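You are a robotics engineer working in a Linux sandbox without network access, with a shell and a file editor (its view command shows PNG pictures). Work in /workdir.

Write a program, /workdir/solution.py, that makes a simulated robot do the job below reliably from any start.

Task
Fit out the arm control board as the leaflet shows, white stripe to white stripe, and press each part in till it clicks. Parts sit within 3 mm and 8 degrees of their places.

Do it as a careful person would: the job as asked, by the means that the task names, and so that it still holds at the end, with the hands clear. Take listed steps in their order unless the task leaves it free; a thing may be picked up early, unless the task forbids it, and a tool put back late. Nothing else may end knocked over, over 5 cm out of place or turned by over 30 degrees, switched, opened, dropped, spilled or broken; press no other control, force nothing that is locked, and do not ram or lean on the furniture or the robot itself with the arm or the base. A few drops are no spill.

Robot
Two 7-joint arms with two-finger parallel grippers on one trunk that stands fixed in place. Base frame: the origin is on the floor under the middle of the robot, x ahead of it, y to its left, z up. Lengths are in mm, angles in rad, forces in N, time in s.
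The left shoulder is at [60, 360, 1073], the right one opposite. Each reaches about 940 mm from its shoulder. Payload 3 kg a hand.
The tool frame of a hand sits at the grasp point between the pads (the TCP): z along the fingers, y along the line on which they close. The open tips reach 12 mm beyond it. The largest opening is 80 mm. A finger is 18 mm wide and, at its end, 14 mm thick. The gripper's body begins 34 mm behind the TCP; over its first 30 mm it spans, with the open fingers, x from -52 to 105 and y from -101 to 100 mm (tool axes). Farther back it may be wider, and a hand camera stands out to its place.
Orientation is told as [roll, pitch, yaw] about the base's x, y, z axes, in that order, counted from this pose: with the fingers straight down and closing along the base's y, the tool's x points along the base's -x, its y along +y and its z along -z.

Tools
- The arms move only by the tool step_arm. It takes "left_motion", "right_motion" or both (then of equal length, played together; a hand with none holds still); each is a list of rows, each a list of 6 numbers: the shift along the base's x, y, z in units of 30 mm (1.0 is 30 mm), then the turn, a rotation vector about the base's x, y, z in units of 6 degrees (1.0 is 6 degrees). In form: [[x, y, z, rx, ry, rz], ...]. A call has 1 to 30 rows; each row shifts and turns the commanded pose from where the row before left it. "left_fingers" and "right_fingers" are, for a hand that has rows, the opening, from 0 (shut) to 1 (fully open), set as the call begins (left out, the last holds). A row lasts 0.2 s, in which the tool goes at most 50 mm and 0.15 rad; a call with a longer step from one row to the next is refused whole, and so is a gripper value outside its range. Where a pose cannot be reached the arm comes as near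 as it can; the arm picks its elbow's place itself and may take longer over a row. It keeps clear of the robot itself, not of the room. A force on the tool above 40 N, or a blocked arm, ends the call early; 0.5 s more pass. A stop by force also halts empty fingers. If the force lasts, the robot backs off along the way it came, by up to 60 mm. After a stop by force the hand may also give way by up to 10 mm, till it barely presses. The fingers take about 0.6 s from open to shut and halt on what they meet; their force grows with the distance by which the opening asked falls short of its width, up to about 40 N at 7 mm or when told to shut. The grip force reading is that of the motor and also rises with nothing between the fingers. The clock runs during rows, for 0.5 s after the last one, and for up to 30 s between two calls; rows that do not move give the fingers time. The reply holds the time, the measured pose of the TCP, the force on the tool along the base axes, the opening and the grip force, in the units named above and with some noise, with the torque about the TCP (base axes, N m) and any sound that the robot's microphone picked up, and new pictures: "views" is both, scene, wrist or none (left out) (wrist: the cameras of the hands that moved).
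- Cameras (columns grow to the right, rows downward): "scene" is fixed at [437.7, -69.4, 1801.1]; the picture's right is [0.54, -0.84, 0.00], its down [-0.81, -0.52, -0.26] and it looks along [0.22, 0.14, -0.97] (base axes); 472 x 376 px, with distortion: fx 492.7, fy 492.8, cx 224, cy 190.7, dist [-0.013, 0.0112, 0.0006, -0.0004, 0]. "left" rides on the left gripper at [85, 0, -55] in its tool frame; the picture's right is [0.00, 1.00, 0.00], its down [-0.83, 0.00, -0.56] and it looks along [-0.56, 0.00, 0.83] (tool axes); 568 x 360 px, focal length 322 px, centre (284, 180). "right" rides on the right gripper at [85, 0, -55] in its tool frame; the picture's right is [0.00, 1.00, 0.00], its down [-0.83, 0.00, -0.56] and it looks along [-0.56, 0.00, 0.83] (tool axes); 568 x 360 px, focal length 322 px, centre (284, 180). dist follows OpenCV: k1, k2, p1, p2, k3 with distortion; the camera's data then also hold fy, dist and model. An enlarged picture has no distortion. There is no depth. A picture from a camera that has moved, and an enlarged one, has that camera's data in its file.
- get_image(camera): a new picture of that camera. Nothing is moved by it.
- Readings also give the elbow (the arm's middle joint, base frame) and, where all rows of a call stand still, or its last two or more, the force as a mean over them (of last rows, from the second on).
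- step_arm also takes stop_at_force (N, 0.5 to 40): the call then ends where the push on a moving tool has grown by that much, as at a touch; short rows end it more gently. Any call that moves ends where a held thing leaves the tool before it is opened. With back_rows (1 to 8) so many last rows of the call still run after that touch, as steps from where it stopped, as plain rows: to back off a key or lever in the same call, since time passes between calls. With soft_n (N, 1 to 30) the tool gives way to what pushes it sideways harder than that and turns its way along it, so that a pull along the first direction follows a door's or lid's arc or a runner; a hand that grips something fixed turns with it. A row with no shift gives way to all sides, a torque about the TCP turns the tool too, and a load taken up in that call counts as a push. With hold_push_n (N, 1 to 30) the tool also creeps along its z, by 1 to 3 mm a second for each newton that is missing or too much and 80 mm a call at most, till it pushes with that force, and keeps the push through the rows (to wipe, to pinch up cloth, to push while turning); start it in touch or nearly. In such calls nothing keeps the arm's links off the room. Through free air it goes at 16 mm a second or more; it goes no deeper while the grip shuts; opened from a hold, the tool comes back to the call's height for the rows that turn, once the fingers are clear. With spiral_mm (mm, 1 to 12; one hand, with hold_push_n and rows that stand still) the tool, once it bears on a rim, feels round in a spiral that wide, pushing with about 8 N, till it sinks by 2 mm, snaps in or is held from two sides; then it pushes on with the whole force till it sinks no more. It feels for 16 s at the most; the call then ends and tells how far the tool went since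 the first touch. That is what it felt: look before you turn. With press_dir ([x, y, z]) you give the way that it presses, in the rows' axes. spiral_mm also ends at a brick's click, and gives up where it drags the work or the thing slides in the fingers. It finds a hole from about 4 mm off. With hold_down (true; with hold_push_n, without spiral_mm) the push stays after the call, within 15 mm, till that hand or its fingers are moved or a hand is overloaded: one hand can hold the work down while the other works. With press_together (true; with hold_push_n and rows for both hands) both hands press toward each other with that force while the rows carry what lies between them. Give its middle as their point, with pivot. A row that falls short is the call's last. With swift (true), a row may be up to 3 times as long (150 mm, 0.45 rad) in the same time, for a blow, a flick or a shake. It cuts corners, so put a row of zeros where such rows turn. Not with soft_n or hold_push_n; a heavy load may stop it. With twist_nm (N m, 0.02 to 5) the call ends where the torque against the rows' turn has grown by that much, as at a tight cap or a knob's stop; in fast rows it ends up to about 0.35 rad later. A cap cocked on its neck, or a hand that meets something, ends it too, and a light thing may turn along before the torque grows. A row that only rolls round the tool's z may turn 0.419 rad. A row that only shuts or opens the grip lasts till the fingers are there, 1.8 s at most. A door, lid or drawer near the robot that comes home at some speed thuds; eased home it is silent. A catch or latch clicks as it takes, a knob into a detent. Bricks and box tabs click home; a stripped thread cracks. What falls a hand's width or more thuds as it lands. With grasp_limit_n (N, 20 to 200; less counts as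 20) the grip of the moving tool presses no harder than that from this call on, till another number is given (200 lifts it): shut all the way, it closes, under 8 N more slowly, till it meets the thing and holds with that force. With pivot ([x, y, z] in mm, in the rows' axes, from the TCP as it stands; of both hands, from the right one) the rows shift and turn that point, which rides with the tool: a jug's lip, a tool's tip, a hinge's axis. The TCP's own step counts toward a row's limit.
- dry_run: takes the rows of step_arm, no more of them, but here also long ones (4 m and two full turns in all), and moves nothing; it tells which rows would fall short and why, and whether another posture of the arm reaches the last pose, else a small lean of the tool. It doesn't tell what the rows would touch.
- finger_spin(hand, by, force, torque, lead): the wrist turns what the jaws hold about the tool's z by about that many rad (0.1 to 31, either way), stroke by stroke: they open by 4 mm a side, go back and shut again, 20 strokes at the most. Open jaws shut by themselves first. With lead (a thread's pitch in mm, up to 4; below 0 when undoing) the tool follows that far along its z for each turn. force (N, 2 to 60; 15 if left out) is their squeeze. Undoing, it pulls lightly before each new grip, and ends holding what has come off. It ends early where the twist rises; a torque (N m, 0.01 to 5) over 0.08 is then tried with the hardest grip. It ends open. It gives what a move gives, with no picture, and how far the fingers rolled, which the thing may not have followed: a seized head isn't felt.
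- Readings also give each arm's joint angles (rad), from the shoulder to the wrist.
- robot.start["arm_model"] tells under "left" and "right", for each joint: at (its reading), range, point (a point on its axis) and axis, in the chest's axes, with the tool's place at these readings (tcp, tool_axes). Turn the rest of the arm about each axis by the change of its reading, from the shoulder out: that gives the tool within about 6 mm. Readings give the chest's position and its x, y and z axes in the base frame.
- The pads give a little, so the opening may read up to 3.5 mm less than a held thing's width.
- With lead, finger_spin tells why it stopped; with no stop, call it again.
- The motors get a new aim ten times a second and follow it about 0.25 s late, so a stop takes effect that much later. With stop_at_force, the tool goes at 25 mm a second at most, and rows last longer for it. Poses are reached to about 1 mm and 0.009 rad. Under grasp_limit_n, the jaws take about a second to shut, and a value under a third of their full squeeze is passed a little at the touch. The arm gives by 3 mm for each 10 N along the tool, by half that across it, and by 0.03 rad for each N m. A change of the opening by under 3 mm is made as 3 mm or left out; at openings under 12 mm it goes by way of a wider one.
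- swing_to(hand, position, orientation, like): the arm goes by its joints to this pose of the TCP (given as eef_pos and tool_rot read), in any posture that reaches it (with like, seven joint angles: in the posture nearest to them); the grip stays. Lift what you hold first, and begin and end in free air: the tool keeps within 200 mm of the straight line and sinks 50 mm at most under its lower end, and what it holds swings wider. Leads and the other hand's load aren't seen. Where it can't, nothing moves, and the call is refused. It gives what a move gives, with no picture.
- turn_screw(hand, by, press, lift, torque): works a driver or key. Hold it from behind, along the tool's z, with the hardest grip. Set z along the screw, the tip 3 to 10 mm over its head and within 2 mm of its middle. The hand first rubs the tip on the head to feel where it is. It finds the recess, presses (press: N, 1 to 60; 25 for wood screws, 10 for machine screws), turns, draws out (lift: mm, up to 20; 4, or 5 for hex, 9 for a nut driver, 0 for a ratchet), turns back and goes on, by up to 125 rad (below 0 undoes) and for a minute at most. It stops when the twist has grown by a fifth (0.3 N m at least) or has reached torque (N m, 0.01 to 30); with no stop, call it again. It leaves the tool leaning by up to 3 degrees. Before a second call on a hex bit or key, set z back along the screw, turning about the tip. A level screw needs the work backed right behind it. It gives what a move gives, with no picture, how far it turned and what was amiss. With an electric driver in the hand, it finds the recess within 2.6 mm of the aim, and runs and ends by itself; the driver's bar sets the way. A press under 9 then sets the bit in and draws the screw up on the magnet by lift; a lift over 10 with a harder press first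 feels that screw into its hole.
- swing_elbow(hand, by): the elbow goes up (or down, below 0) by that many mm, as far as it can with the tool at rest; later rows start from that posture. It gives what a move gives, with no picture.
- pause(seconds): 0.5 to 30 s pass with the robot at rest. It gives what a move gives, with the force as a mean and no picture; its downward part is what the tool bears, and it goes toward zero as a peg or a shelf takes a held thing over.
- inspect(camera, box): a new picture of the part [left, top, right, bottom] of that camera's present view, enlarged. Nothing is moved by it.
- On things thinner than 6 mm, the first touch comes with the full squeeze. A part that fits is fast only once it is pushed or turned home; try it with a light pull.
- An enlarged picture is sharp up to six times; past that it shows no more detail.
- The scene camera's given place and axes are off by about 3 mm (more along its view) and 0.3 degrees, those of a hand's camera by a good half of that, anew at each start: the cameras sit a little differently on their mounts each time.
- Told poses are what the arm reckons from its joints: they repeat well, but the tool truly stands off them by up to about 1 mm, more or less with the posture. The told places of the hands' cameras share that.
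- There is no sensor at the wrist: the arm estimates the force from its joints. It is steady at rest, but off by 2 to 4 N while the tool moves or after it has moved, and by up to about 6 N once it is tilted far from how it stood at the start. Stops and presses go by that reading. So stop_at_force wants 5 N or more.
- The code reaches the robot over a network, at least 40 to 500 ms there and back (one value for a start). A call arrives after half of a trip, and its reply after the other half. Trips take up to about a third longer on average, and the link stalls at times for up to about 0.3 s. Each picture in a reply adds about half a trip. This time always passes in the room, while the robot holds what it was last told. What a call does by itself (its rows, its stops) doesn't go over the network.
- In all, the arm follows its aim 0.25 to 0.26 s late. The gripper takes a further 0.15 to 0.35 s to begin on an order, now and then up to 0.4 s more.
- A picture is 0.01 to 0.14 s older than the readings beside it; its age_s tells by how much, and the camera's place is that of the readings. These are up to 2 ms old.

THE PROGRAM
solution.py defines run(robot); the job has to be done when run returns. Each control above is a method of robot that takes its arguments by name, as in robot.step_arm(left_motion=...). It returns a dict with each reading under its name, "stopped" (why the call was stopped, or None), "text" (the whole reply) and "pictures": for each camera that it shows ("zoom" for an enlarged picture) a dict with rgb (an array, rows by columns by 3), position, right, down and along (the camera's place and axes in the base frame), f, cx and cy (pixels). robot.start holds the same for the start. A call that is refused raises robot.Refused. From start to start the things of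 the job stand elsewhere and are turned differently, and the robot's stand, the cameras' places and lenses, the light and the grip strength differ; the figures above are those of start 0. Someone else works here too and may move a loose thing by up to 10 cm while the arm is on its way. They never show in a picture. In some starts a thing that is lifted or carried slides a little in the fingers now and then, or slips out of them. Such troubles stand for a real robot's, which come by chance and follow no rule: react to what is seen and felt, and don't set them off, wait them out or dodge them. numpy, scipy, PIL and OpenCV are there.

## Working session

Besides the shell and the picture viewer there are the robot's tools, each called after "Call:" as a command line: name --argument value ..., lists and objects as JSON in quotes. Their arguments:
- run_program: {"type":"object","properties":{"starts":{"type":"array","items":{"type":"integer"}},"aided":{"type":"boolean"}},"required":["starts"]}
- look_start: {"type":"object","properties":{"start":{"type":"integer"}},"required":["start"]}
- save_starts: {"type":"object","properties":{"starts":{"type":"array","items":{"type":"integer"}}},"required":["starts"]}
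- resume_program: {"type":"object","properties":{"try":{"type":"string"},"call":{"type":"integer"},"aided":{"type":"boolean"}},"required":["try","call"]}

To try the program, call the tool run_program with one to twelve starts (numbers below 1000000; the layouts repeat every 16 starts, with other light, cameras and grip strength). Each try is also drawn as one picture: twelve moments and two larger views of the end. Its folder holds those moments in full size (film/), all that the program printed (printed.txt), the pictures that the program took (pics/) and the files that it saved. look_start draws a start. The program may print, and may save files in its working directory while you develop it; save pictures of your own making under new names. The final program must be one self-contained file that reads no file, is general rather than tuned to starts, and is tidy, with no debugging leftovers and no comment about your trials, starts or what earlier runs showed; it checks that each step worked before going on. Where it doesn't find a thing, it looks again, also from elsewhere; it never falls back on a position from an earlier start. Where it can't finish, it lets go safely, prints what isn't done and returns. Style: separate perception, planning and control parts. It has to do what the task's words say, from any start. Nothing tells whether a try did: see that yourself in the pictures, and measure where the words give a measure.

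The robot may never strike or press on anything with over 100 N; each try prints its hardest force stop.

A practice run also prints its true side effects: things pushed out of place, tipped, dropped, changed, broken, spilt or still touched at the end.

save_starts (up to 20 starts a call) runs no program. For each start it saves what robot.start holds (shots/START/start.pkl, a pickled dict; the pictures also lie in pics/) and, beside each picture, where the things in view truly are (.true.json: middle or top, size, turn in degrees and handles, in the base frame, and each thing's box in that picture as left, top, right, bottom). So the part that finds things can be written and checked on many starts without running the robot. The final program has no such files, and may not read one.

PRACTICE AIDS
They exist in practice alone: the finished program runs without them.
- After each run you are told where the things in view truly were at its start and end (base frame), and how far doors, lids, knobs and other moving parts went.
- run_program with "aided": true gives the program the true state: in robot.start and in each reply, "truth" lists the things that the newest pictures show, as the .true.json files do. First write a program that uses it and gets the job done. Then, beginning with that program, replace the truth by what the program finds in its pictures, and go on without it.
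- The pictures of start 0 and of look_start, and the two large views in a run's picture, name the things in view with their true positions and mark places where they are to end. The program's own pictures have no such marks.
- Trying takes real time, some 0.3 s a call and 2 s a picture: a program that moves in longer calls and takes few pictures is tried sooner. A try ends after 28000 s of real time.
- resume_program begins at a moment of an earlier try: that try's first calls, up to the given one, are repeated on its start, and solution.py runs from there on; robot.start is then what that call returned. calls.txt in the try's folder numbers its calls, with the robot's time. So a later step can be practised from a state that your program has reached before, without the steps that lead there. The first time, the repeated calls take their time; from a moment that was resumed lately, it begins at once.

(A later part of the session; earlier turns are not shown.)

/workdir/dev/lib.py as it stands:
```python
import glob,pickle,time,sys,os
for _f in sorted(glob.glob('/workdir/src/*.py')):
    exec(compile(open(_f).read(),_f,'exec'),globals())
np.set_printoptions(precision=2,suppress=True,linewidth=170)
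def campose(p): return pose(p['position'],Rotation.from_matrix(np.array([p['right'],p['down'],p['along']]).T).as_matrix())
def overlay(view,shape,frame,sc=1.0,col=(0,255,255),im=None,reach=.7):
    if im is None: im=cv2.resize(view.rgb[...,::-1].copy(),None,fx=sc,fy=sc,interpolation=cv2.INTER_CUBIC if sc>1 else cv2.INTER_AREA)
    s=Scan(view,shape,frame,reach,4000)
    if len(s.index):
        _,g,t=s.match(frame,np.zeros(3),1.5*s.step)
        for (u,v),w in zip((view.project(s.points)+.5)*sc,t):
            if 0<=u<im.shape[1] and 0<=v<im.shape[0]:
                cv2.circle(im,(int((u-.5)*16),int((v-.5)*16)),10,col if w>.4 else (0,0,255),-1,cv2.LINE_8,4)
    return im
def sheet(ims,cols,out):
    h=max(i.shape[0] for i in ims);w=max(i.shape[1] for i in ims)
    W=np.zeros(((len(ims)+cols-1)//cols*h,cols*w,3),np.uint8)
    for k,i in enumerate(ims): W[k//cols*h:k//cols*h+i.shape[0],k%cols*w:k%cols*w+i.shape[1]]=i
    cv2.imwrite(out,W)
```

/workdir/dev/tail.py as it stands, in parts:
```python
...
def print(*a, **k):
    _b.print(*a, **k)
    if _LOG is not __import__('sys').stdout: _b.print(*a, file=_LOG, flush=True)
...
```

Call:
run_program --starts '[41,42,43,44,45,46,47,48,49,51,53,54]' --aided true

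```text
start 41: the program ran to its end; ended at 2276 s after 1181 calls; force stops 0; side effects: none; picture: runs/024_start41/film.png
truly, at the start (base frame, mm): stepper driver middle [674.0, -19.0, 758.0], turned 10.0 degrees; motor plug middle [701.0, 40.0, 747.0], turned 163.0 degrees; stepper driver middle [643.0, 54.0, 758.0], turned 22.0 degrees; motor plug middle [737.0, 102.0, 746.0], turned 61.0 degrees; stepper driver middle [409.0, 47.0, 750.0], turned 121.0 degrees; motor plug middle [380.0, 148.0, 747.0], turned -28.0 degrees; stepper driver middle [381.0, 206.0, 750.0], turned -60.0 degrees; motor plug middle [404.0, -3.0, 747.0], turned -100.0 degrees; arming plug middle [388.0, -240.0, 747.0], turned 138.0 degrees; blade fuse middle [406.0, -294.0, 744.0], turned -27.0 degrees; blade fuse middle [623.0, -193.0, 749.0], turned 101.0 degrees; plug-in relay middle [568.0, -344.0, 750.0], turned 36.0 degrees; plug-in relay middle [430.0, -176.0, 750.0], turned -15.0 degrees; processor module middle [366.0, -131.0, 750.0], turned -52.0 degrees; network module middle [478.0, -362.0, 750.0], turned 10.0 degrees; cooling fan middle [488.0, -72.0, 760.0], turned -103.0 degrees
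truly, at the end (base frame, mm): stepper driver middle [609.0, -27.0, 774.0], turned -90.0 degrees; motor plug middle [649.0, -107.0, 773.0], turned -90.0 degrees; stepper driver middle [609.0, -107.0, 774.0], turned -90.0 degrees; motor plug middle [649.0, -66.0, 773.0], turned -90.0 degrees; stepper driver middle [609.0, -67.0, 774.0], turned -90.0 degrees; motor plug middle [649.0, 13.0, 773.0], turned -90.0 degrees; stepper driver middle [609.0, 13.0, 774.0], turned -90.0 degrees; motor plug middle [649.0, -27.0, 773.0], turned -90.0 degrees; arming plug middle [649.0, -148.0, 778.0], turned -90.0 degrees; blade fuse middle [615.0, -148.0, 772.0], turned 90.0 degrees; blade fuse middle [583.0, -149.0, 772.0], turned -90.0 degrees; plug-in relay middle [551.0, -117.0, 774.0], turned 90.0 degrees; plug-in relay middle [551.0, -77.0, 774.0], turned -90.0 degrees; processor module middle [555.0, 13.0, 771.0], turned -90.0 degrees; network module middle [551.0, -32.0, 770.0], turned -90.0 degrees; cooling fan middle [609.0, -47.0, 783.0], turned -90.0 degrees
15 A fuse at (-12, -84) on the board: the arm was stopped on its way
15 A fuse at (-12, -84) on the board: the 15 A fuse slipped from the fingers

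start 42: the program ran to its end; ended at 2037 s after 1163 calls; force stops 0; side effects: none; picture: runs/024_start42/film.png
truly, at the start (base frame, mm): stepper driver middle [623.0, 364.0, 750.0], turned -154.0 degrees; motor plug middle [360.0, 236.0, 747.0], turned 130.0 degrees; stepper driver middle [445.0, 131.0, 753.0], turned -168.0 degrees; motor plug middle [451.0, 385.0, 747.0], turned 154.0 degrees; stepper driver middle [658.0, 160.0, 750.0], turned 33.0 degrees; motor plug middle [357.0, 351.0, 747.0], turned 65.0 degrees; stepper driver middle [314.0, 278.0, 750.0], turned -141.0 degrees; motor plug middle [568.0, 382.0, 747.0], turned 50.0 degrees; arming plug middle [521.0, -41.0, 754.0], turned 140.0 degrees; blade fuse middle [417.0, -22.0, 744.0], turned 176.0 degrees; blade fuse middle [662.0, 36.0, 744.0], turned 159.0 degrees; plug-in relay middle [425.0, 24.0, 750.0], turned -51.0 degrees; plug-in relay middle [650.0, 90.0, 750.0], turned 81.0 degrees; processor module middle [324.0, -102.0, 750.0], turned -49.0 degrees; network module middle [322.0, 61.0, 750.0], turned 14.0 degrees; cooling fan middle [377.0, 148.0, 763.0], turned 11.0 degrees
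truly, at the end (base frame, mm): stepper driver middle [559.0, 43.0, 774.0], turned -90.0 degrees; motor plug middle [599.0, 83.0, 773.0], turned -90.0 degrees; stepper driver middle [559.0, 163.0, 774.0], turned -90.0 degrees; motor plug middle [599.0, 123.0, 773.0], turned -90.0 degrees; stepper driver middle [559.0, 83.0, 774.0], turned -90.0 degrees; motor plug middle [599.0, 43.0, 773.0], turned -90.0 degrees; stepper driver middle [559.0, 123.0, 774.0], turned -90.0 degrees; motor plug middle [599.0, 163.0, 773.0], turned -90.0 degrees; arming plug middle [599.0, 1.0, 778.0], turned -90.0 degrees; blade fuse middle [565.0, 1.0, 772.0], turned 90.0 degrees; blade fuse middle [533.0, 1.0, 772.0], turned 90.0 degrees; plug-in relay middle [501.0, 33.0, 773.0], turned 90.0 degrees; plug-in relay middle [501.0, 73.0, 773.0], turned 90.0 degrees; processor module middle [505.0, 163.0, 771.0], turned -90.0 degrees; network module middle [501.0, 118.0, 771.0], turned -90.0 degrees; cooling fan middle [559.0, 103.0, 783.0], turned 90.0 degrees
relay at (-44, -12) on the board: the arm was stopped on its way
relay at (-44, -12) on the board: the relay slipped from the fingers

start 43: the program ran to its end; ended at 1796 s after 1103 calls; force stops 1, the hardest at 40 N; side effects: none; picture: runs/024_start43/film.png
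truly, at the start (base frame, mm): stepper driver middle [806.0, 230.0, 750.0], turned -28.0 degrees; motor plug middle [805.0, -113.0, 747.0], turned -165.0 degrees; stepper driver middle [677.0, 224.0, 750.0], turned 86.0 degrees; motor plug middle [488.0, 162.0, 747.0], turned 175.0 degrees; stepper driver middle [594.0, -78.0, 752.0], turned 174.0 degrees; motor plug middle [631.0, 230.0, 747.0], turned 115.0 degrees; stepper driver middle [568.0, -158.0, 750.0], turned -118.0 degrees; motor plug middle [485.0, 65.0, 747.0], turned 85.0 degrees; arming plug middle [794.0, -183.0, 750.0], turned 123.0 degrees; blade fuse middle [470.0, -7.0, 744.0], turned 3.0 degrees; blade fuse middle [796.0, -343.0, 744.0], turned 48.0 degrees; plug-in relay middle [815.0, 5.0, 750.0], turned -47.0 degrees; plug-in relay middle [630.0, -374.0, 749.0], turned -88.0 degrees; processor module middle [563.0, -346.0, 754.0], turned 42.0 degrees; network module middle [684.0, -373.0, 749.0], turned 59.0 degrees; cooling fan middle [550.0, 35.0, 763.0], turned -93.0 degrees
truly, at the end (base frame, mm): stepper driver middle [709.0, -107.0, 774.0], turned -90.0 degrees; motor plug middle [749.0, -107.0, 773.0], turned -90.0 degrees; stepper driver middle [709.0, 13.0, 774.0], turned -90.0 degrees; motor plug middle [749.0, -67.0, 773.0], turned -90.0 degrees; stepper driver middle [709.0, -67.0, 774.0], turned -90.0 degrees; motor plug middle [749.0, 13.0, 773.0], turned -90.0 degrees; stepper driver middle [709.0, -27.0, 774.0], turned -90.0 degrees; motor plug middle [749.0, -27.0, 773.0], turned -90.0 degrees; arming plug middle [749.0, -149.0, 778.0], turned -90.0 degrees; blade fuse middle [715.0, -149.0, 772.0], turned 90.0 degrees; blade fuse middle [683.0, -149.0, 772.0],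 turned 90.0 degrees; plug-in relay middle [651.0, -117.0, 773.0], turned -90.0 degrees; plug-in relay middle [651.0, -77.0, 774.0], turned 90.0 degrees; processor module middle [655.0, 13.0, 771.0], turned -90.0 degrees; network module middle [651.0, -32.0, 770.0], turned -90.0 degrees; cooling fan middle [709.0, -47.0, 783.0], turned -90.0 degrees
motor plug at (54, 38) on the board: the fingers did not close on the part

start 44: the program ran to its end; ended at 1779 s after 1042 calls; force stops 0; side effects: none; picture: runs/024_start44/film.png
truly, at the start (base frame, mm): stepper driver middle [510.0, 65.0, 758.0], turned 29.0 degrees; motor plug middle [645.0, 309.0, 747.0], turned -141.0 degrees; stepper driver middle [412.0, 146.0, 750.0], turned 180.0 degrees; motor plug middle [722.0, 189.0, 747.0], turned 164.0 degrees; stepper driver middle [455.0, 125.0, 750.0], turned 115.0 degrees; motor plug middle [401.0, 214.0, 747.0], turned 12.0 degrees; stepper driver middle [459.0, -74.0, 750.0], turned -57.0 degrees; motor plug middle [709.0, 316.0, 747.0], turned 166.0 degrees; arming plug middle [649.0, -241.0, 747.0], turned -74.0 degrees; blade fuse middle [531.0, -254.0, 744.0], turned 96.0 degrees; blade fuse middle [385.0, -68.0, 744.0], turned -103.0 degrees; plug-in relay middle [717.0, -188.0, 754.0], turned 128.0 degrees; plug-in relay middle [700.0, -251.0, 750.0], turned -88.0 degrees; processor module middle [494.0, -10.0, 753.0], turned -131.0 degrees; network module middle [402.0, 33.0, 753.0], turned 145.0 degrees; cooling fan middle [647.0, -94.0, 763.0], turned 11.0 degrees
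truly, at the end (base frame, mm): stepper driver middle [609.0, -7.0, 774.0], turned -90.0 degrees; motor plug middle [649.0, 33.0, 773.0], turned -90.0 degrees; stepper driver middle [609.0, 113.0, 774.0], turned -90.0 degrees; motor plug middle [649.0, -7.0, 773.0], turned -90.0 degrees; stepper driver middle [609.0, 33.0, 774.0], turned -90.0 degrees; motor plug middle [649.0, 113.0, 773.0], turned -90.0 degrees; stepper driver middle [609.0, 73.0, 774.0], turned -90.0 degrees; motor plug middle [649.0, 73.0, 773.0], turned -90.0 degrees; arming plug middle [649.0, -49.0, 778.0], turned -90.0 degrees; blade fuse middle [615.0, -49.0, 772.0], turned 90.0 degrees; blade fuse middle [583.0, -49.0, 772.0], turned 90.0 degrees; plug-in relay middle [551.0, 23.0, 773.0], turned 90.0 degrees; plug-in relay middle [551.0, -17.0, 774.0], turned 90.0 degrees; processor module middle [555.0, 113.0, 771.0], turned -90.0 degrees; network module middle [551.0, 68.0, 771.0], turned -90.0 degrees; cooling fan middle [609.0, 53.0, 783.0], turned -90.0 degrees

start 45: the program ran to its end; ended at 1972 s after 1043 calls; force stops 1, the hardest at 40 N; side effects: none; picture: runs/024_start45/film.png
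truly, at the start (base frame, mm): stepper driver middle [797.0, 106.0, 750.0], turned -80.0 degrees; motor plug middle [506.0, 191.0, 747.0], turned 44.0 degrees; stepper driver middle [696.0, 166.0, 754.0], turned 124.0 degrees; motor plug middle [549.0, 131.0, 747.0], turned 136.0 degrees; stepper driver middle [668.0, -94.0, 754.0], turned -93.0 degrees; motor plug middle [471.0, 202.0, 747.0], turned -95.0 degrees; stepper driver middle [501.0, 303.0, 750.0], turned 116.0 degrees; motor plug middle [638.0, 337.0, 747.0], turned -72.0 degrees; arming plug middle [830.0, -218.0, 747.0], turned 25.0 degrees; blade fuse middle [546.0, -82.0, 744.0], turned -30.0 degrees; blade fuse middle [608.0, -37.0, 752.0], turned 64.0 degrees; plug-in relay middle [624.0, -235.0, 754.0], turned 0.0 degrees; plug-in relay middle [502.0, 75.0, 750.0], turned -168.0 degrees; processor module middle [802.0, -25.0, 750.0], turned 90.0 degrees; network module middle [810.0, -77.0, 750.0], turned 146.0 degrees; cooling fan middle [520.0, -13.0, 757.0], turned 131.0 degrees
truly, at the end (base frame, mm): stepper driver middle [709.0, 73.0, 774.0], turned -90.0 degrees; motor plug middle [749.0, 33.0, 773.0], turned -90.0 degrees; stepper driver middle [709.0, -7.0, 774.0], turned -90.0 degrees; motor plug middle [749.0, 113.0, 773.0], turned -90.0 degrees; stepper driver middle [709.0, 33.0, 774.0], turned -90.0 degrees; motor plug middle [749.0, 73.0, 773.0], turned -90.0 degrees; stepper driver middle [709.0, 113.0, 774.0], turned -90.0 degrees; motor plug middle [749.0, -7.0, 773.0], turned -90.0 degrees; arming plug middle [749.0, -49.0, 778.0], turned -90.0 degrees; blade fuse middle [715.0, -49.0, 772.0], turned 90.0 degrees; blade fuse middle [683.0, -49.0, 772.0], turned 90.0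 degrees; plug-in relay middle [651.0, 23.0, 774.0], turned 90.0 degrees; plug-in relay middle [651.0, -17.0, 773.0], turned 90.0 degrees; processor module middle [655.0, 113.0, 770.0], turned -90.0 degrees; network module middle [651.0, 68.0, 770.0], turned -90.0 degrees; cooling fan middle [709.0, 53.0, 783.0], turned -90.0 degrees
relay at (-44, -52) on the board: the fingers did not close on the part
relay at (-44, -52) on the board: the fingers did not close on the part

start 46: the program ran to its end; ended at 1685 s after 989 calls; force stops 0; side effects: arm driver on the floor; picture: runs/024_start46/film.png
truly, at the start (base frame, mm): stepper driver middle [694.0, -49.0, 750.0], turned 151.0 degrees; motor plug middle [699.0, -175.0, 747.0], turned 37.0 degrees; stepper driver middle [356.0, 105.0, 748.0], turned 146.0 degrees; motor plug middle [443.0, 178.0, 747.0], turned 73.0 degrees; stepper driver middle [717.0, 50.0, 750.0], turned -104.0 degrees; motor plug middle [627.0, 169.0, 747.0], turned 82.0 degrees; stepper driver middle [481.0, -63.0, 750.0], turned 91.0 degrees; motor plug middle [381.0, -175.0, 747.0], turned 140.0 degrees; arming plug middle [552.0, -245.0, 751.0], turned -14.0 degrees; blade fuse middle [443.0, -227.0, 744.0], turned 141.0 degrees; blade fuse middle [704.0, -411.0, 744.0], turned 164.0 degrees; plug-in relay middle [557.0, 15.0, 755.0], turned 177.0 degrees; plug-in relay middle [425.0, -18.0, 750.0], turned 165.0 degrees; processor module middle [658.0, -419.0, 750.0], turned 3.0 degrees; network module middle [477.0, -19.0, 750.0], turned -13.0 degrees; cooling fan middle [479.0, -205.0, 762.0], turned -123.0 degrees
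truly, at the end (base frame, mm): stepper driver middle [609.0, -157.0, 774.0], turned -90.0 degrees; motor plug middle [649.0, -117.0, 773.0], turned -90.0 degrees; stepper driver middle [609.0, -37.0, 774.0], turned -90.0 degrees; motor plug middle [649.0, -37.0, 773.0], turned -90.0 degrees; stepper driver middle [38.0, 329.0, 10.0], turned 138.0 degrees; motor plug middle [649.0, -157.0, 773.0], turned -90.0 degrees; stepper driver middle [609.0, -77.0, 774.0], turned -90.0 degrees; motor plug middle [649.0, -77.0, 773.0], turned -90.0 degrees; arming plug middle [552.0, -245.0, 751.0], turned -14.0 degrees; blade fuse middle [443.0, -227.0, 744.0], turned 141.0 degrees; blade fuse middle [704.0, -411.0, 744.0], turned 164.0 degrees; plug-in relay middle [557.0, 15.0, 755.0], turned 177.0 degrees; plug-in relay middle [425.0, -18.0, 750.0], turned 165.0 degrees; processor module middle [658.0, -419.0, 750.0], turned 3.0 degrees; network module middle [477.0, -19.0, 750.0], turned -13.0 degrees; cooling fan middle [479.0, -205.0, 762.0], turned -123.0 degrees
motor plug at (54, -2) on the board: the fingers did not close on the part
red stepper driver at (14, -2) on the board: no such part was found
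purple stepper driver at (14, -42) on the board: the other hand did not close on the part
purple stepper driver at (14, -42) on the board: the other hand did not close on the part
purple stepper driver at (14, -42) on the board: the other hand did not close on the part
red stepper driver at (14, -2) on the board: no such part was found
Not done: red stepper driver at (14, -2) on the board
Not done: processor module at (-40, 78) on the board
Not done: network module at (-44, 33) on the board
Not done: relay at (-44, -12) on the board
Not done: relay at (-44, -52) on the board
Not done: 10 A fuse at (20, -84) on the board
Not done: 15 A fuse at (-12, -84) on the board
Not done: fan at (14, 18) on the board
Not done: arming plug at (54, -84) on the board

start 47: the program ran to its end; ended at 2249 s after 1266 calls; force stops 0; side effects: none; picture: runs/024_start47/film.png
truly, at the start (base frame, mm): stepper driver middle [457.0, 266.0, 750.0], turned -41.0 degrees; motor plug middle [523.0, 98.0, 747.0], turned 162.0 degrees; stepper driver middle [550.0, -37.0, 753.0], turned 180.0 degrees; motor plug middle [579.0, 113.0, 753.0], turned -134.0 degrees; stepper driver middle [526.0, -112.0, 750.0], turned -91.0 degrees; motor plug middle [457.0, 172.0, 747.0], turned -8.0 degrees; stepper driver middle [602.0, 273.0, 750.0], turned 35.0 degrees; motor plug middle [451.0, 23.0, 747.0], turned 96.0 degrees; arming plug middle [687.0, -312.0, 747.0], turned 47.0 degrees; blade fuse middle [502.0, 56.0, 744.0], turned 119.0 degrees; blade fuse middle [622.0, -141.0, 749.0], turned 166.0 degrees; plug-in relay middle [567.0, -287.0, 754.0], turned 28.0 degrees; plug-in relay middle [743.0, -127.0, 753.0], turned -13.0 degrees; processor module middle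 [461.0, 73.0, 750.0], turned -135.0 degrees; network module middle [428.0, -35.0, 750.0], turned -134.0 degrees; cooling fan middle [440.0, -189.0, 757.0], turned -66.0 degrees
truly, at the end (base frame, mm): stepper driver middle [659.0, 63.0, 774.0], turned -90.0 degrees; motor plug middle [699.0, 64.0, 773.0], turned -90.0 degrees; stepper driver middle [659.0, 23.0, 774.0], turned -90.0 degrees; motor plug middle [699.0, -57.0, 773.0], turned -90.0 degrees; stepper driver middle [659.0, -17.0, 774.0], turned -90.0 degrees; motor plug middle [699.0, -17.0, 773.0], turned -90.0 degrees; stepper driver middle [659.0, -57.0, 774.0], turned -90.0 degrees; motor plug middle [699.0, 23.0, 773.0], turned -90.0 degrees; arming plug middle [699.0, -99.0, 778.0], turned -90.0 degrees; blade fuse middle [665.0, -99.0, 772.0], turned 90.0 degrees; blade fuse middle [633.0, -99.0, 772.0], turned -90.0 degrees; plug-in relay middle [601.0, -27.0, 774.0], turned 90.0 degrees; plug-in relay middle [601.0, -67.0, 774.0], turned 90.0 degrees; processor module middle [605.0, 63.0, 771.0], turned -90.0 degrees; network module middle [601.0, 18.0, 770.0], turned -90.0 degrees; cooling fan middle [659.0, 3.0, 783.0], turned -90.0 degrees
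purple stepper driver at (14, 78) on the board: the part did not click
red stepper driver at (14, -2) on the board: a move was refused: it found no way there; nothing moved
processor module at (-40, 78) on the board: the part did not click

start 48: the program ran to its end; ended at 1865 s after 1124 calls; force stops 0; side effects: none; picture: runs/024_start48/film.png
truly, at the start (base frame, mm): stepper driver middle [587.0, 150.0, 750.0], turned -78.0 degrees; motor plug middle [506.0, 241.0, 747.0], turned -32.0 degrees; stepper driver middle [474.0, 180.0, 750.0], turned -15.0 degrees; motor plug middle [823.0, 209.0, 747.0], turned -44.0 degrees; stepper driver middle [797.0, 148.0, 750.0], turned 91.0 degrees; motor plug middle [671.0, 308.0, 747.0], turned -6.0 degrees; stepper driver middle [584.0, 332.0, 750.0], turned -111.0 degrees; motor plug middle [482.0, 74.0, 747.0], turned -88.0 degrees; arming plug middle [833.0, -234.0, 747.0], turned -102.0 degrees; blade fuse middle [566.0, 84.0, 744.0], turned -167.0 degrees; blade fuse middle [550.0, -71.0, 744.0], turned 11.0 degrees; plug-in relay middle [507.0, 35.0, 754.0], turned -89.0 degrees; plug-in relay middle [531.0, 135.0, 750.0], turned 137.0 degrees; processor module middle [498.0, -70.0, 750.0], turned -78.0 degrees; network module middle [609.0, -256.0, 750.0], turned 99.0 degrees; cooling fan middle [490.0, 330.0, 762.0], turned 156.0 degrees
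truly, at the end (base frame, mm): stepper driver middle [709.0, -7.0, 774.0], turned -91.0 degrees; motor plug middle [749.0, 33.0, 773.0], turned -90.0 degrees; stepper driver middle [709.0, 113.0, 774.0], turned -90.0 degrees; motor plug middle [749.0, -7.0, 773.0], turned -90.0 degrees; stepper driver middle [709.0, 33.0, 774.0], turned -90.0 degrees; motor plug middle [749.0, 73.0, 773.0], turned -90.0 degrees; stepper driver middle [709.0, 73.0, 774.0], turned -90.0 degrees; motor plug middle [749.0, 113.0, 773.0], turned -90.0 degrees; arming plug middle [749.0, -49.0, 778.0], turned -90.0 degrees; blade fuse middle [715.0, -49.0, 772.0], turned 90.0 degrees; blade fuse middle [683.0, -49.0, 772.0], turned 90.0 degrees; plug-in relay middle [651.0, -17.0, 773.0], turned 90.0 degrees; plug-in relay middle [651.0, 23.0, 773.0], turned 90.0 degrees; processor module middle [655.0, 113.0, 770.0], turned -90.0 degrees; network module middle [651.0, 68.0, 771.0], turned -90.0 degrees; cooling fan middle [709.0, 53.0, 783.0], turned 90.0 degrees

start 49: the program ran to its end; ended at 1666 s after 1048 calls; force stops 0; side effects: none; picture: runs/024_start49/film.png
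truly, at the start (base frame, mm): stepper driver middle [567.0, 124.0, 750.0], turned -144.0 degrees; motor plug middle [809.0, 308.0, 747.0], turned -37.0 degrees; stepper driver middle [505.0, 219.0, 750.0], turned 26.0 degrees; motor plug middle [508.0, 312.0, 747.0], turned 39.0 degrees; stepper driver middle [798.0, 148.0, 753.0], turned 15.0 degrees; motor plug middle [584.0, -38.0, 747.0], turned -139.0 degrees; stepper driver middle [513.0, -50.0, 750.0], turned -169.0 degrees; motor plug middle [762.0, 326.0, 747.0], turned 13.0 degrees; arming plug middle [703.0, -252.0, 747.0], turned -127.0 degrees; blade fuse middle [616.0, -237.0, 744.0], turned -170.0 degrees; blade fuse middle [614.0, 62.0, 752.0], turned 7.0 degrees; plug-in relay middle [767.0, -262.0, 750.0], turned 162.0 degrees; plug-in relay middle [781.0, -31.0, 758.0], turned -149.0 degrees; processor module middle [491.0, 132.0, 750.0], turned -62.0 degrees; network module middle [723.0, 170.0, 752.0], turned -82.0 degrees; cooling fan middle [672.0, 327.0, 763.0], turned 164.0 degrees
truly, at the end (base frame, mm): stepper driver middle [709.0, 113.0, 774.0], turned -90.0 degrees; motor plug middle [749.0, 73.0, 773.0], turned -90.0 degrees; stepper driver middle [709.0, 73.0, 774.0], turned -90.0 degrees; motor plug middle [749.0, 113.0, 773.0], turned -90.0 degrees; stepper driver middle [709.0, 33.0, 774.0], turned -90.0 degrees; motor plug middle [749.0, -7.0, 773.0], turned -90.0 degrees; stepper driver middle [709.0, -7.0, 774.0], turned -90.0 degrees; motor plug middle [749.0, 33.0, 773.0], turned -90.0 degrees; arming plug middle [749.0, -49.0, 778.0], turned -90.0 degrees; blade fuse middle [715.0, -49.0, 772.0], turned 90.0 degrees; blade fuse middle [683.0, -49.0, 772.0], turned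 90.0 degrees; plug-in relay middle [651.0, 23.0, 773.0], turned 90.0 degrees; plug-in relay middle [651.0, -17.0, 774.0], turned 90.0 degrees; processor module middle [655.0, 113.0, 771.0], turned -90.0 degrees; network module middle [651.0, 68.0, 771.0], turned -90.0 degrees; cooling fan middle [709.0, 53.0, 783.0], turned -90.0 degrees

start 51: the program did not end by itself; ended at 1501 s after 908 calls; force stops 0; side effects: none; picture: runs/024_start51/film.png
truly, at the start (base frame, mm): stepper driver middle [377.0, -58.0, 750.0], turned 107.0 degrees; motor plug middle [596.0, 164.0, 751.0], turned 0.0 degrees; stepper driver middle [442.0, -26.0, 753.0], turned -170.0 degrees; motor plug middle [460.0, 68.0, 755.0], turned -180.0 degrees; stepper driver middle [327.0, 145.0, 750.0], turned 173.0 degrees; motor plug middle [651.0, 326.0, 747.0], turned -55.0 degrees; stepper driver middle [604.0, 316.0, 750.0], turned -103.0 degrees; motor plug middle [397.0, 311.0, 747.0], turned 33.0 degrees; arming plug middle [348.0, -187.0, 747.0], turned -25.0 degrees; blade fuse middle [524.0, -85.0, 752.0], turned 152.0 degrees; blade fuse middle [422.0, 19.0, 744.0], turned -51.0 degrees; plug-in relay middle [574.0, -96.0, 754.0], turned 148.0 degrees; plug-in relay middle [397.0, 108.0, 750.0], turned -52.0 degrees; processor module middle [590.0, -267.0, 750.0], turned -170.0 degrees; network module middle [477.0, -264.0, 750.0], turned -118.0 degrees; cooling fan middle [467.0, 138.0, 766.0], turned -118.0 degrees
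truly, at the end (base frame, mm): stepper driver middle [559.0, 113.0, 774.0], turned -90.0 degrees; motor plug middle [599.0, 113.0, 773.0], turned -90.0 degrees; stepper driver middle [559.0, 73.0, 774.0], turned -90.0 degrees; motor plug middle [599.0, -6.0, 773.0], turned -90.0 degrees; stepper driver middle [559.0, 33.0, 774.0], turned -89.0 degrees; motor plug middle [599.0, 74.0, 773.0], turned -90.0 degrees; stepper driver middle [559.0, -7.0, 774.0], turned -90.0 degrees; motor plug middle [599.0, 33.0, 773.0], turned -90.0 degrees; arming plug middle [348.0, -187.0, 747.0], turned -25.0 degrees; blade fuse middle [565.0, -49.0, 772.0], turned 90.0 degrees; blade fuse middle [422.0, 19.0, 744.0], turned -51.0 degrees; plug-in relay middle [501.0, -17.0, 774.0], turned -90.0 degrees; plug-in relay middle [501.0, 23.0, 774.0], turned 89.0 degrees; processor module middle [505.0, 113.0, 771.0], turned -90.0 degrees; network module middle [501.0, 68.0, 770.0], turned -90.0 degrees; cooling fan middle [483.0, 220.0, 771.0], turned -111.0 degrees
relay at (-44, -52) on the board: the fingers did not close on the part
10 A fuse at (20, -84) on the board: the fingers did not close on the part

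start 53: the program ran to its end; ended at 1810 s after 1064 calls; force stops 0; side effects: none; picture: runs/024_start53/film.png
truly, at the start (base frame, mm): stepper driver middle [750.0, 391.0, 749.0], turned 146.0 degrees; motor plug middle [638.0, 361.0, 747.0], turned -156.0 degrees; stepper driver middle [575.0, 14.0, 750.0], turned -160.0 degrees; motor plug middle [839.0, 337.0, 746.0], turned 11.0 degrees; stepper driver middle [576.0, 176.0, 750.0], turned -178.0 degrees; motor plug middle [478.0, 121.0, 747.0], turned -28.0 degrees; stepper driver middle [482.0, 198.0, 750.0], turned 81.0 degrees; motor plug middle [486.0, 346.0, 747.0], turned 125.0 degrees; arming plug middle [788.0, 11.0, 752.0], turned 154.0 degrees; blade fuse middle [544.0, -30.0, 744.0], turned -154.0 degrees; blade fuse middle [476.0, -90.0, 744.0], turned -41.0 degrees; plug-in relay middle [792.0, 206.0, 752.0], turned -64.0 degrees; plug-in relay middle [704.0, -202.0, 750.0], turned 162.0 degrees; network module middle [654.0, -188.0, 753.0], turned -13.0 degrees; cooling fan middle [535.0, 85.0, 770.0], turned -90.0 degrees; blue roller middle [590.0, -372.0, 759.0], turned 0.0 degrees
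truly, at the end (base frame, mm): stepper driver middle [709.0, 43.0, 774.0], turned -90.0 degrees; motor plug middle [749.0, 83.0, 773.0], turned -90.0 degrees; stepper driver middle [709.0, 123.0, 774.0], turned -90.0 degrees; motor plug middle [749.0, 124.0, 773.0], turned -90.0 degrees; stepper driver middle [709.0, 83.0, 774.0], turned -90.0 degrees; motor plug middle [749.0, 43.0, 773.0], turned -90.0 degrees; stepper driver middle [709.0, 163.0, 774.0], turned -90.0 degrees; motor plug middle [749.0, 163.0, 773.0], turned -90.0 degrees; arming plug middle [749.0, 2.0, 778.0], turned -90.0 degrees; blade fuse middle [715.0, 2.0, 772.0], turned 90.0 degrees; blade fuse middle [683.0, 1.0, 772.0], turned 90.0 degrees; plug-in relay middle [651.0, 33.0, 773.0], turned 90.0 degrees; plug-in relay middle [651.0, 73.0, 774.0], turned 90.0 degrees; processor module middle [655.0, 163.0, 771.0], turned -90.0 degrees; network module middle [651.0, 118.0, 772.0], turned -90.0 degrees; cooling fan middle [709.0, 103.0, 783.0], turned -90.0 degrees

start 54: the program ran to its end; ended at 1706 s after 1056 calls; force stops 0; side effects: none; picture: runs/024_start54/film.png
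truly, at the start (base frame, mm): stepper driver middle [697.0, 311.0, 750.0], turned -108.0 degrees; motor plug middle [546.0, 333.0, 747.0], turned -109.0 degrees; stepper driver middle [378.0, 304.0, 750.0], turned -119.0 degrees; motor plug middle [399.0, 247.0, 747.0], turned -65.0 degrees; stepper driver middle [501.0, 9.0, 754.0], turned 165.0 degrees; motor plug middle [465.0, -61.0, 747.0], turned 100.0 degrees; stepper driver middle [636.0, 340.0, 749.0], turned 33.0 degrees; motor plug middle [465.0, 129.0, 747.0], turned -160.0 degrees; arming plug middle [601.0, -95.0, 752.0], turned -98.0 degrees; blade fuse middle [706.0, 36.0, 744.0], turned -68.0 degrees; blade fuse middle [421.0, 143.0, 744.0], turned -45.0 degrees; plug-in relay middle [527.0, -93.0, 756.0], turned 19.0 degrees; plug-in relay middle [692.0, -244.0, 750.0], turned 24.0 degrees; processor module middle [479.0, -261.0, 750.0], turned -167.0 degrees; network module middle [401.0, -10.0, 750.0], turned 92.0 degrees; cooling fan middle [679.0, 158.0, 763.0], turned -18.0 degrees
truly, at the end (base frame, mm): stepper driver middle [609.0, 73.0, 774.0], turned -90.0 degrees; motor plug middle [649.0, -7.0, 773.0], turned -90.0 degrees; stepper driver middle [609.0, -7.0, 774.0], turned -90.0 degrees; motor plug middle [649.0, 33.0, 773.0], turned -90.0 degrees; stepper driver middle [609.0, 33.0, 774.0], turned -90.0 degrees; motor plug middle [649.0, 113.0, 773.0], turned -90.0 degrees; stepper driver middle [609.0, 113.0, 774.0], turned -90.0 degrees; motor plug middle [649.0, 73.0, 773.0], turned -90.0 degrees; arming plug middle [649.0, -49.0, 778.0], turned -90.0 degrees; blade fuse middle [615.0, -49.0, 772.0], turned 90.0 degrees; blade fuse middle [583.0, -49.0, 772.0], turned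 90.0 degrees; plug-in relay middle [551.0, 23.0, 773.0], turned 90.0 degrees; plug-in relay middle [551.0, -17.0, 774.0], turned 90.0 degrees; processor module middle [555.0, 113.0, 771.0], turned -90.0 degrees; network module middle [551.0, 68.0, 770.0], turned -91.0 degrees; cooling fan middle [609.0, 53.0, 783.0], turned -90.0 degrees
motor plug at (54, 38) on the board: the arm was stopped on its way
motor plug at (54, 38) on the board: the motor plug slipped from the fingers
```

```bash
cd /workdir; tail -8 runs/024_start51/log.txt | cut -c1-220; tail -5 runs/024_start51/printed.txt; tail -3 runs/024_start51/calls.txt; grep -h END runs/024*/log.txt; free -m; cat /sys/fs/cgroup/memory.max /sys/fs/cgroup/memory.events 2>/dev/null; df -h /workdir | tail -1
```

```text
[888 1334s] hover off [-0.7 -0.5 27.1] 0.96
[896 1344s] examine 2 10 A fuse [564.9 -48.9 781.8] sc 507 sup 0.64 like 0.68 riv 0.00 moved [ 0.2  0.  -0. ] 1deg | true blade fu [-0.1  0.1  0.8] tilt 1/0
[896 1344s] hover off [-0.2 -0.3 -0.1] 1.26
[903 1351s]    push [0.4 0.4 4.4] [-2.5 -2.5 10.2] 3.6
[904 1352s]   >> None | heard: snap
[904 1352s]    push [ 0.2 -0.1 -0.6] [-3.4  0.3 11. ] 3.9
[905 1353s]    eased [ 0.2 -0.1 -0.5] [-0.7  0.9  1.2]
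[908 1355s] seated 1 10 A fuse [564.7 -48.9 773.3] sc 531 sup 0.70 like 0.73 riv 0.00 moved [ 0.  -0.2  0.4] 1deg | true blade fu [-0.3  0.1  1.3] tilt 1/0
relay at (-44, -52) on the board: the fingers did not close on the part
10 A fuse at (20, -84) on the board: the fingers did not close on the part
906 1498.2 s step_arm
907 1500.7 s step_arm
908 1500.8 s inspect
[1181 2013s] END calltime 1442.21 cpu 237.20 MB 385
[1163 1843s] END calltime 1294.44 cpu 229.19 MB 388
[1103 1650s] END calltime 1132.95 cpu 191.58 MB 366
[1042 1667s] END calltime 1138.92 cpu 196.40 MB 355
[1043 1758s] END calltime 1303.37 cpu 196.71 MB 371
[989 1622s] END calltime 1114.36 cpu 172.29 MB 301
[1265 2083s] END calltime 1486.04 cpu 249.56 MB 386
[1124 1787s] END calltime 1214.26 cpu 215.95 MB 376
[1048 1599s] END calltime 1175.87 cpu 197.37 MB 355
[1064 1730s] END calltime 1171.60 cpu 199.26 MB 365
[1056 1670s] END calltime 1122.19 cpu 201.70 MB 365
               total        used        free      shared  buff/cache   available
Mem:            3984         372        3194          13         657        3611
Swap:              0           0           0
/dev/vda        252G  5.0G   77G   7% /
```

```bash
cd /workdir; grep -n -E "PICK|on the board: |gone" runs/024_start46/log.txt | cut -c1-150 | head -30; grep -n "717\|71[0-9]\.[0-9] *[45][0-9]\." runs/024_start46/log.txt | cut -c1-200 | head
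```

```text
39:[150 272s] PICK left motor plug [442.7 179.5 747.5] cost 2.24  area 36.18 lean 0.27
61:[198 357s] PICK left motor plug [ 381.7 -175.3  748. ] cost 2.47  area 33.64 lean 1.09
81:[255 447s] PICK right motor plug [ 699.1 -175.4  748.8] cost 4.65  area 14.57 lean 0.34
86:motor plug at (54, -2) on the board: the fingers did not close on the part
87:[274 470s] PICK right motor plug [ 697.8 -175.8  748.5] cost 4.54  area 14.57 lean 0.30
109:[328 568s] PICK left motor plug [626.2 170.1 748.5] cost 1.73 aside area 30.00 lean 0.00
116:[352 600s] PICK left motor plug [479.9  88.1 760.9] cost 2.24  area 36.18 lean 0.17
135:[406 690s] PICK left purple stepper driver [354.1 106.1 748.7] cost 3.50  area 14.83 lean 1.51
159:[464 780s] PICK right purple stepper driver [480.  -62.  749.3] cost 4.01  area 22.76 lean 6.70
181:[519 857s] PICK left red stepper driver [716.1  49.7 750.2] cost 2.21 aside area 30.00 lean 0.00
286:red stepper driver at (14, -2) on the board: no such part was found
287:[815 1196s] PICK right purple stepper driver [692.5 -47.7 749.9] cost 4.37  area 9.66 lean 8.31
298:purple stepper driver at (14, -42) on the board: the other hand did not close on the part
305:purple stepper driver at (14, -42) on the board: the other hand did not close on the part
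312:purple stepper driver at (14, -42) on the board: the other hand did not close on the part
315:[884 1325s] PICK left purple stepper driver [480.2  90.1 764.2] cost 3.12  area 16.47 lean 7.09
338:red stepper driver at (14, -2) on the board: no such part was found
23:[92 161s] inspect 2 red steppe [716.1  49.7 750.2] sc 3795 sup 0.67 like 0.73 riv 0.76  | true stepper  [-0.9 -0.3  0.2] tilt 97/97
181:[519 857s] PICK left red stepper driver [716.1  49.7 750.2] cost 2.21 aside area 30.00 lean 0.00
182:[523 861s] confirm 1 red steppe [716.4  50.6 750. ] sc 1596 sup 0.73 like 0.85 riv 0.00 moved [ 0.4  1.  -0.2] 1deg | true stepper  [-0.6  0.6  0. ] tilt 97/97
265:[717 1091s]   dry left  row 15: the arm would meet the other arm; short by 26.0 mm and 0.087 rad; no clear posture reaches the last po
```

```bash
cd /workdir; sed -n '530,545p' runs/024_start46/calls.txt | tr '\n' ';'; ls runs/024_start46/pics | grep -E "^5[2-5][0-9].*png" | tr '\n' ' '; cd dev; python - <<'E'
from lib import *
r='/workdir/runs/024_start46/'
fs=[r+'dbg/0523_confirm.jpg',r+'dbg/0532_examine.jpg']+sorted(glob.glob(r+'pics/54*.png'))[:4]
sheet([cv2.imread(f) for f in fs],3,'/workdir/tmp/a.jpg'); print(fs)
E
```

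```text
530 1008.9 s step_arm;531 1012.1 s step_arm;532 1012.5 s inspect;533 1013.8 s dry_run;534 1016.1 s step_arm;535 1020.0 s step_arm;536 1021.7 s step_arm;537 1023.8 s step_arm;538 1024.4 s dry_run;539 1026.7 s step_arm;540 1027.1 s inspect;541 1028.0 s dry_run;542 1031.1 s step_arm;543 1031.5 s inspect;544 1032.7 s dry_run;545 1036.5 s step_arm;521_zoom.png 531_zoom.png 537_zoom.png 538_zoom.png 556_zoom.png 557_zoom.png ['/workdir/runs/024_start46/dbg/0523_confirm.jpg', '/workdir/runs/024_start46/dbg/0532_examine.jpg']
```

View /workdir/tmp/a.jpg

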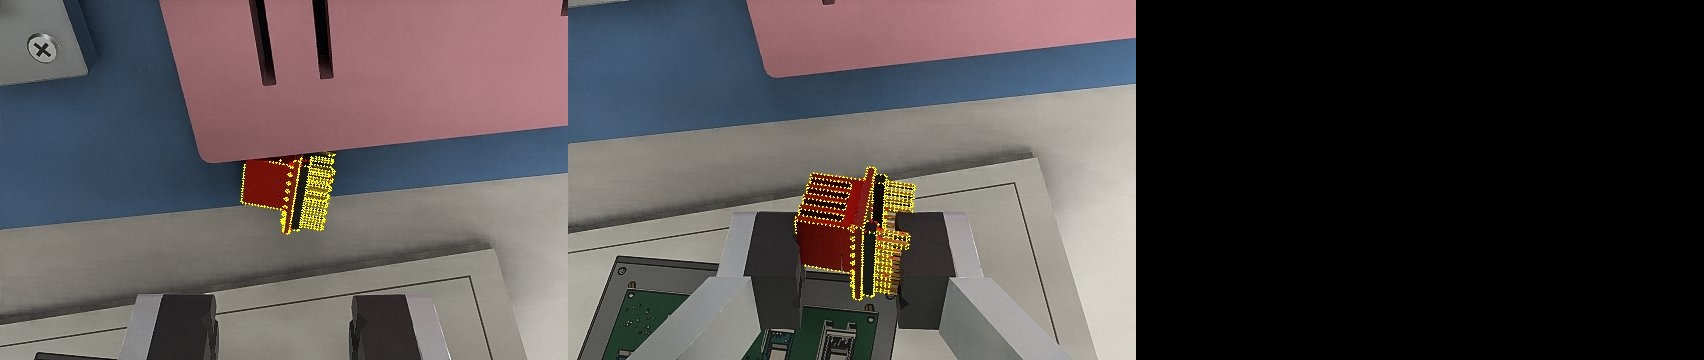

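```bash
cd /workdir; ls runs/024_start46/dbg | sed -n '/0543/,/0890/p' | tr '\n' ' '; cd dev; python - <<'E'
from lib import *
r='/workdir/runs/024_start46/'
fs=[r+'dbg/0543_inspect.jpg',r+'dbg/0834_examine.jpg']+sorted(glob.glob(r+'dbg/088[5-9]*'))
sheet([cv2.imread(f) for f in fs],1,'/workdir/tmp/a.jpg'); print(fs)
E
```

```text
0543_inspect.jpg 0555_inspect.jpg 0561_inspect.jpg 0567_inspect.jpg 0573_inspect.jpg 0587_inspect.jpg 0593_inspect.jpg 0607_inspect.jpg 0613_inspect.jpg 0619_inspect.jpg 0625_inspect.jpg 0639_inspect.jpg 0645_inspect.jpg 0651_inspect.jpg 0657_inspect.jpg 0663_inspect.jpg 0669_inspect.jpg 0675_inspect.jpg 0761_inspect.jpg 0815_inspect.jpg 0820_confirm.jpg 0827_examine.jpg 0834_examine.jpg 0850_examine.jpg 0863_examine.jpg 0884_inspect.jpg 0891_confirm.jpg 0897_examine.jpg 0904_examine.jpg 0919_examine.jpg 0923_examine.jpg 0936_seated.jpg final.jpg final.pkl ['/workdir/runs/024_start46/dbg/0543_inspect.jpg', '/workdir/runs/024_start46/dbg/0834_examine.jpg']
```

View /workdir/tmp/a.jpg

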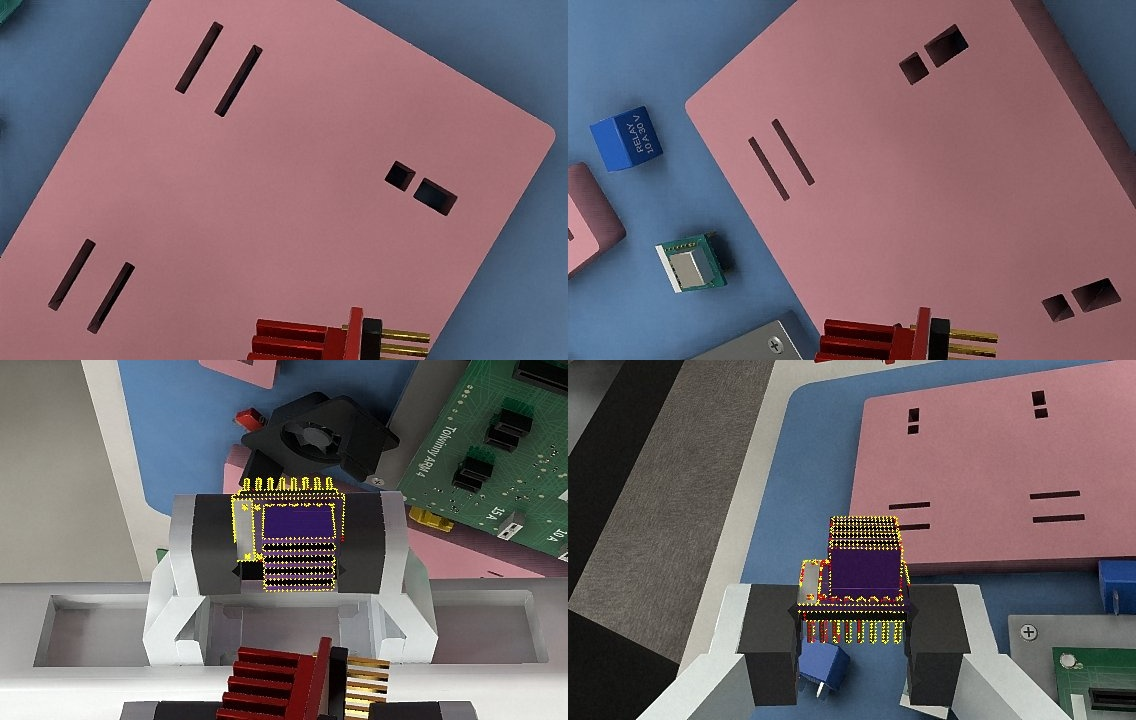

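```bash
cd /workdir; ls; ls runs | tail -20; wc -l src/*
```

```text
data
dev
pics
runs
shots
solution.py
src
start0
tab.py
tmp
022_start0
022_start1
022_start2
022_start3
022_start4
022_start5
023_start10
023_start3
024_start41
024_start42
024_start43
024_start44
024_start45
024_start46
024_start47
024_start48
024_start49
024_start51
024_start53
024_start54
    19 src/00_head.py
   186 src/10_geom.py
    88 src/20_solid.py
   196 src/25_kit.py
    46 src/27_hand.py
   249 src/30_see.py
   296 src/35_recognise.py
    37 src/37_find.py
    57 src/40_bench.py
   113 src/50_route.py
   264 src/55_grasp.py
   176 src/57_plan.py
   209 src/60_arm.py
   141 src/65_scout.py
   225 src/70_handle.py
   109 src/80_job.py
  2411 total
```

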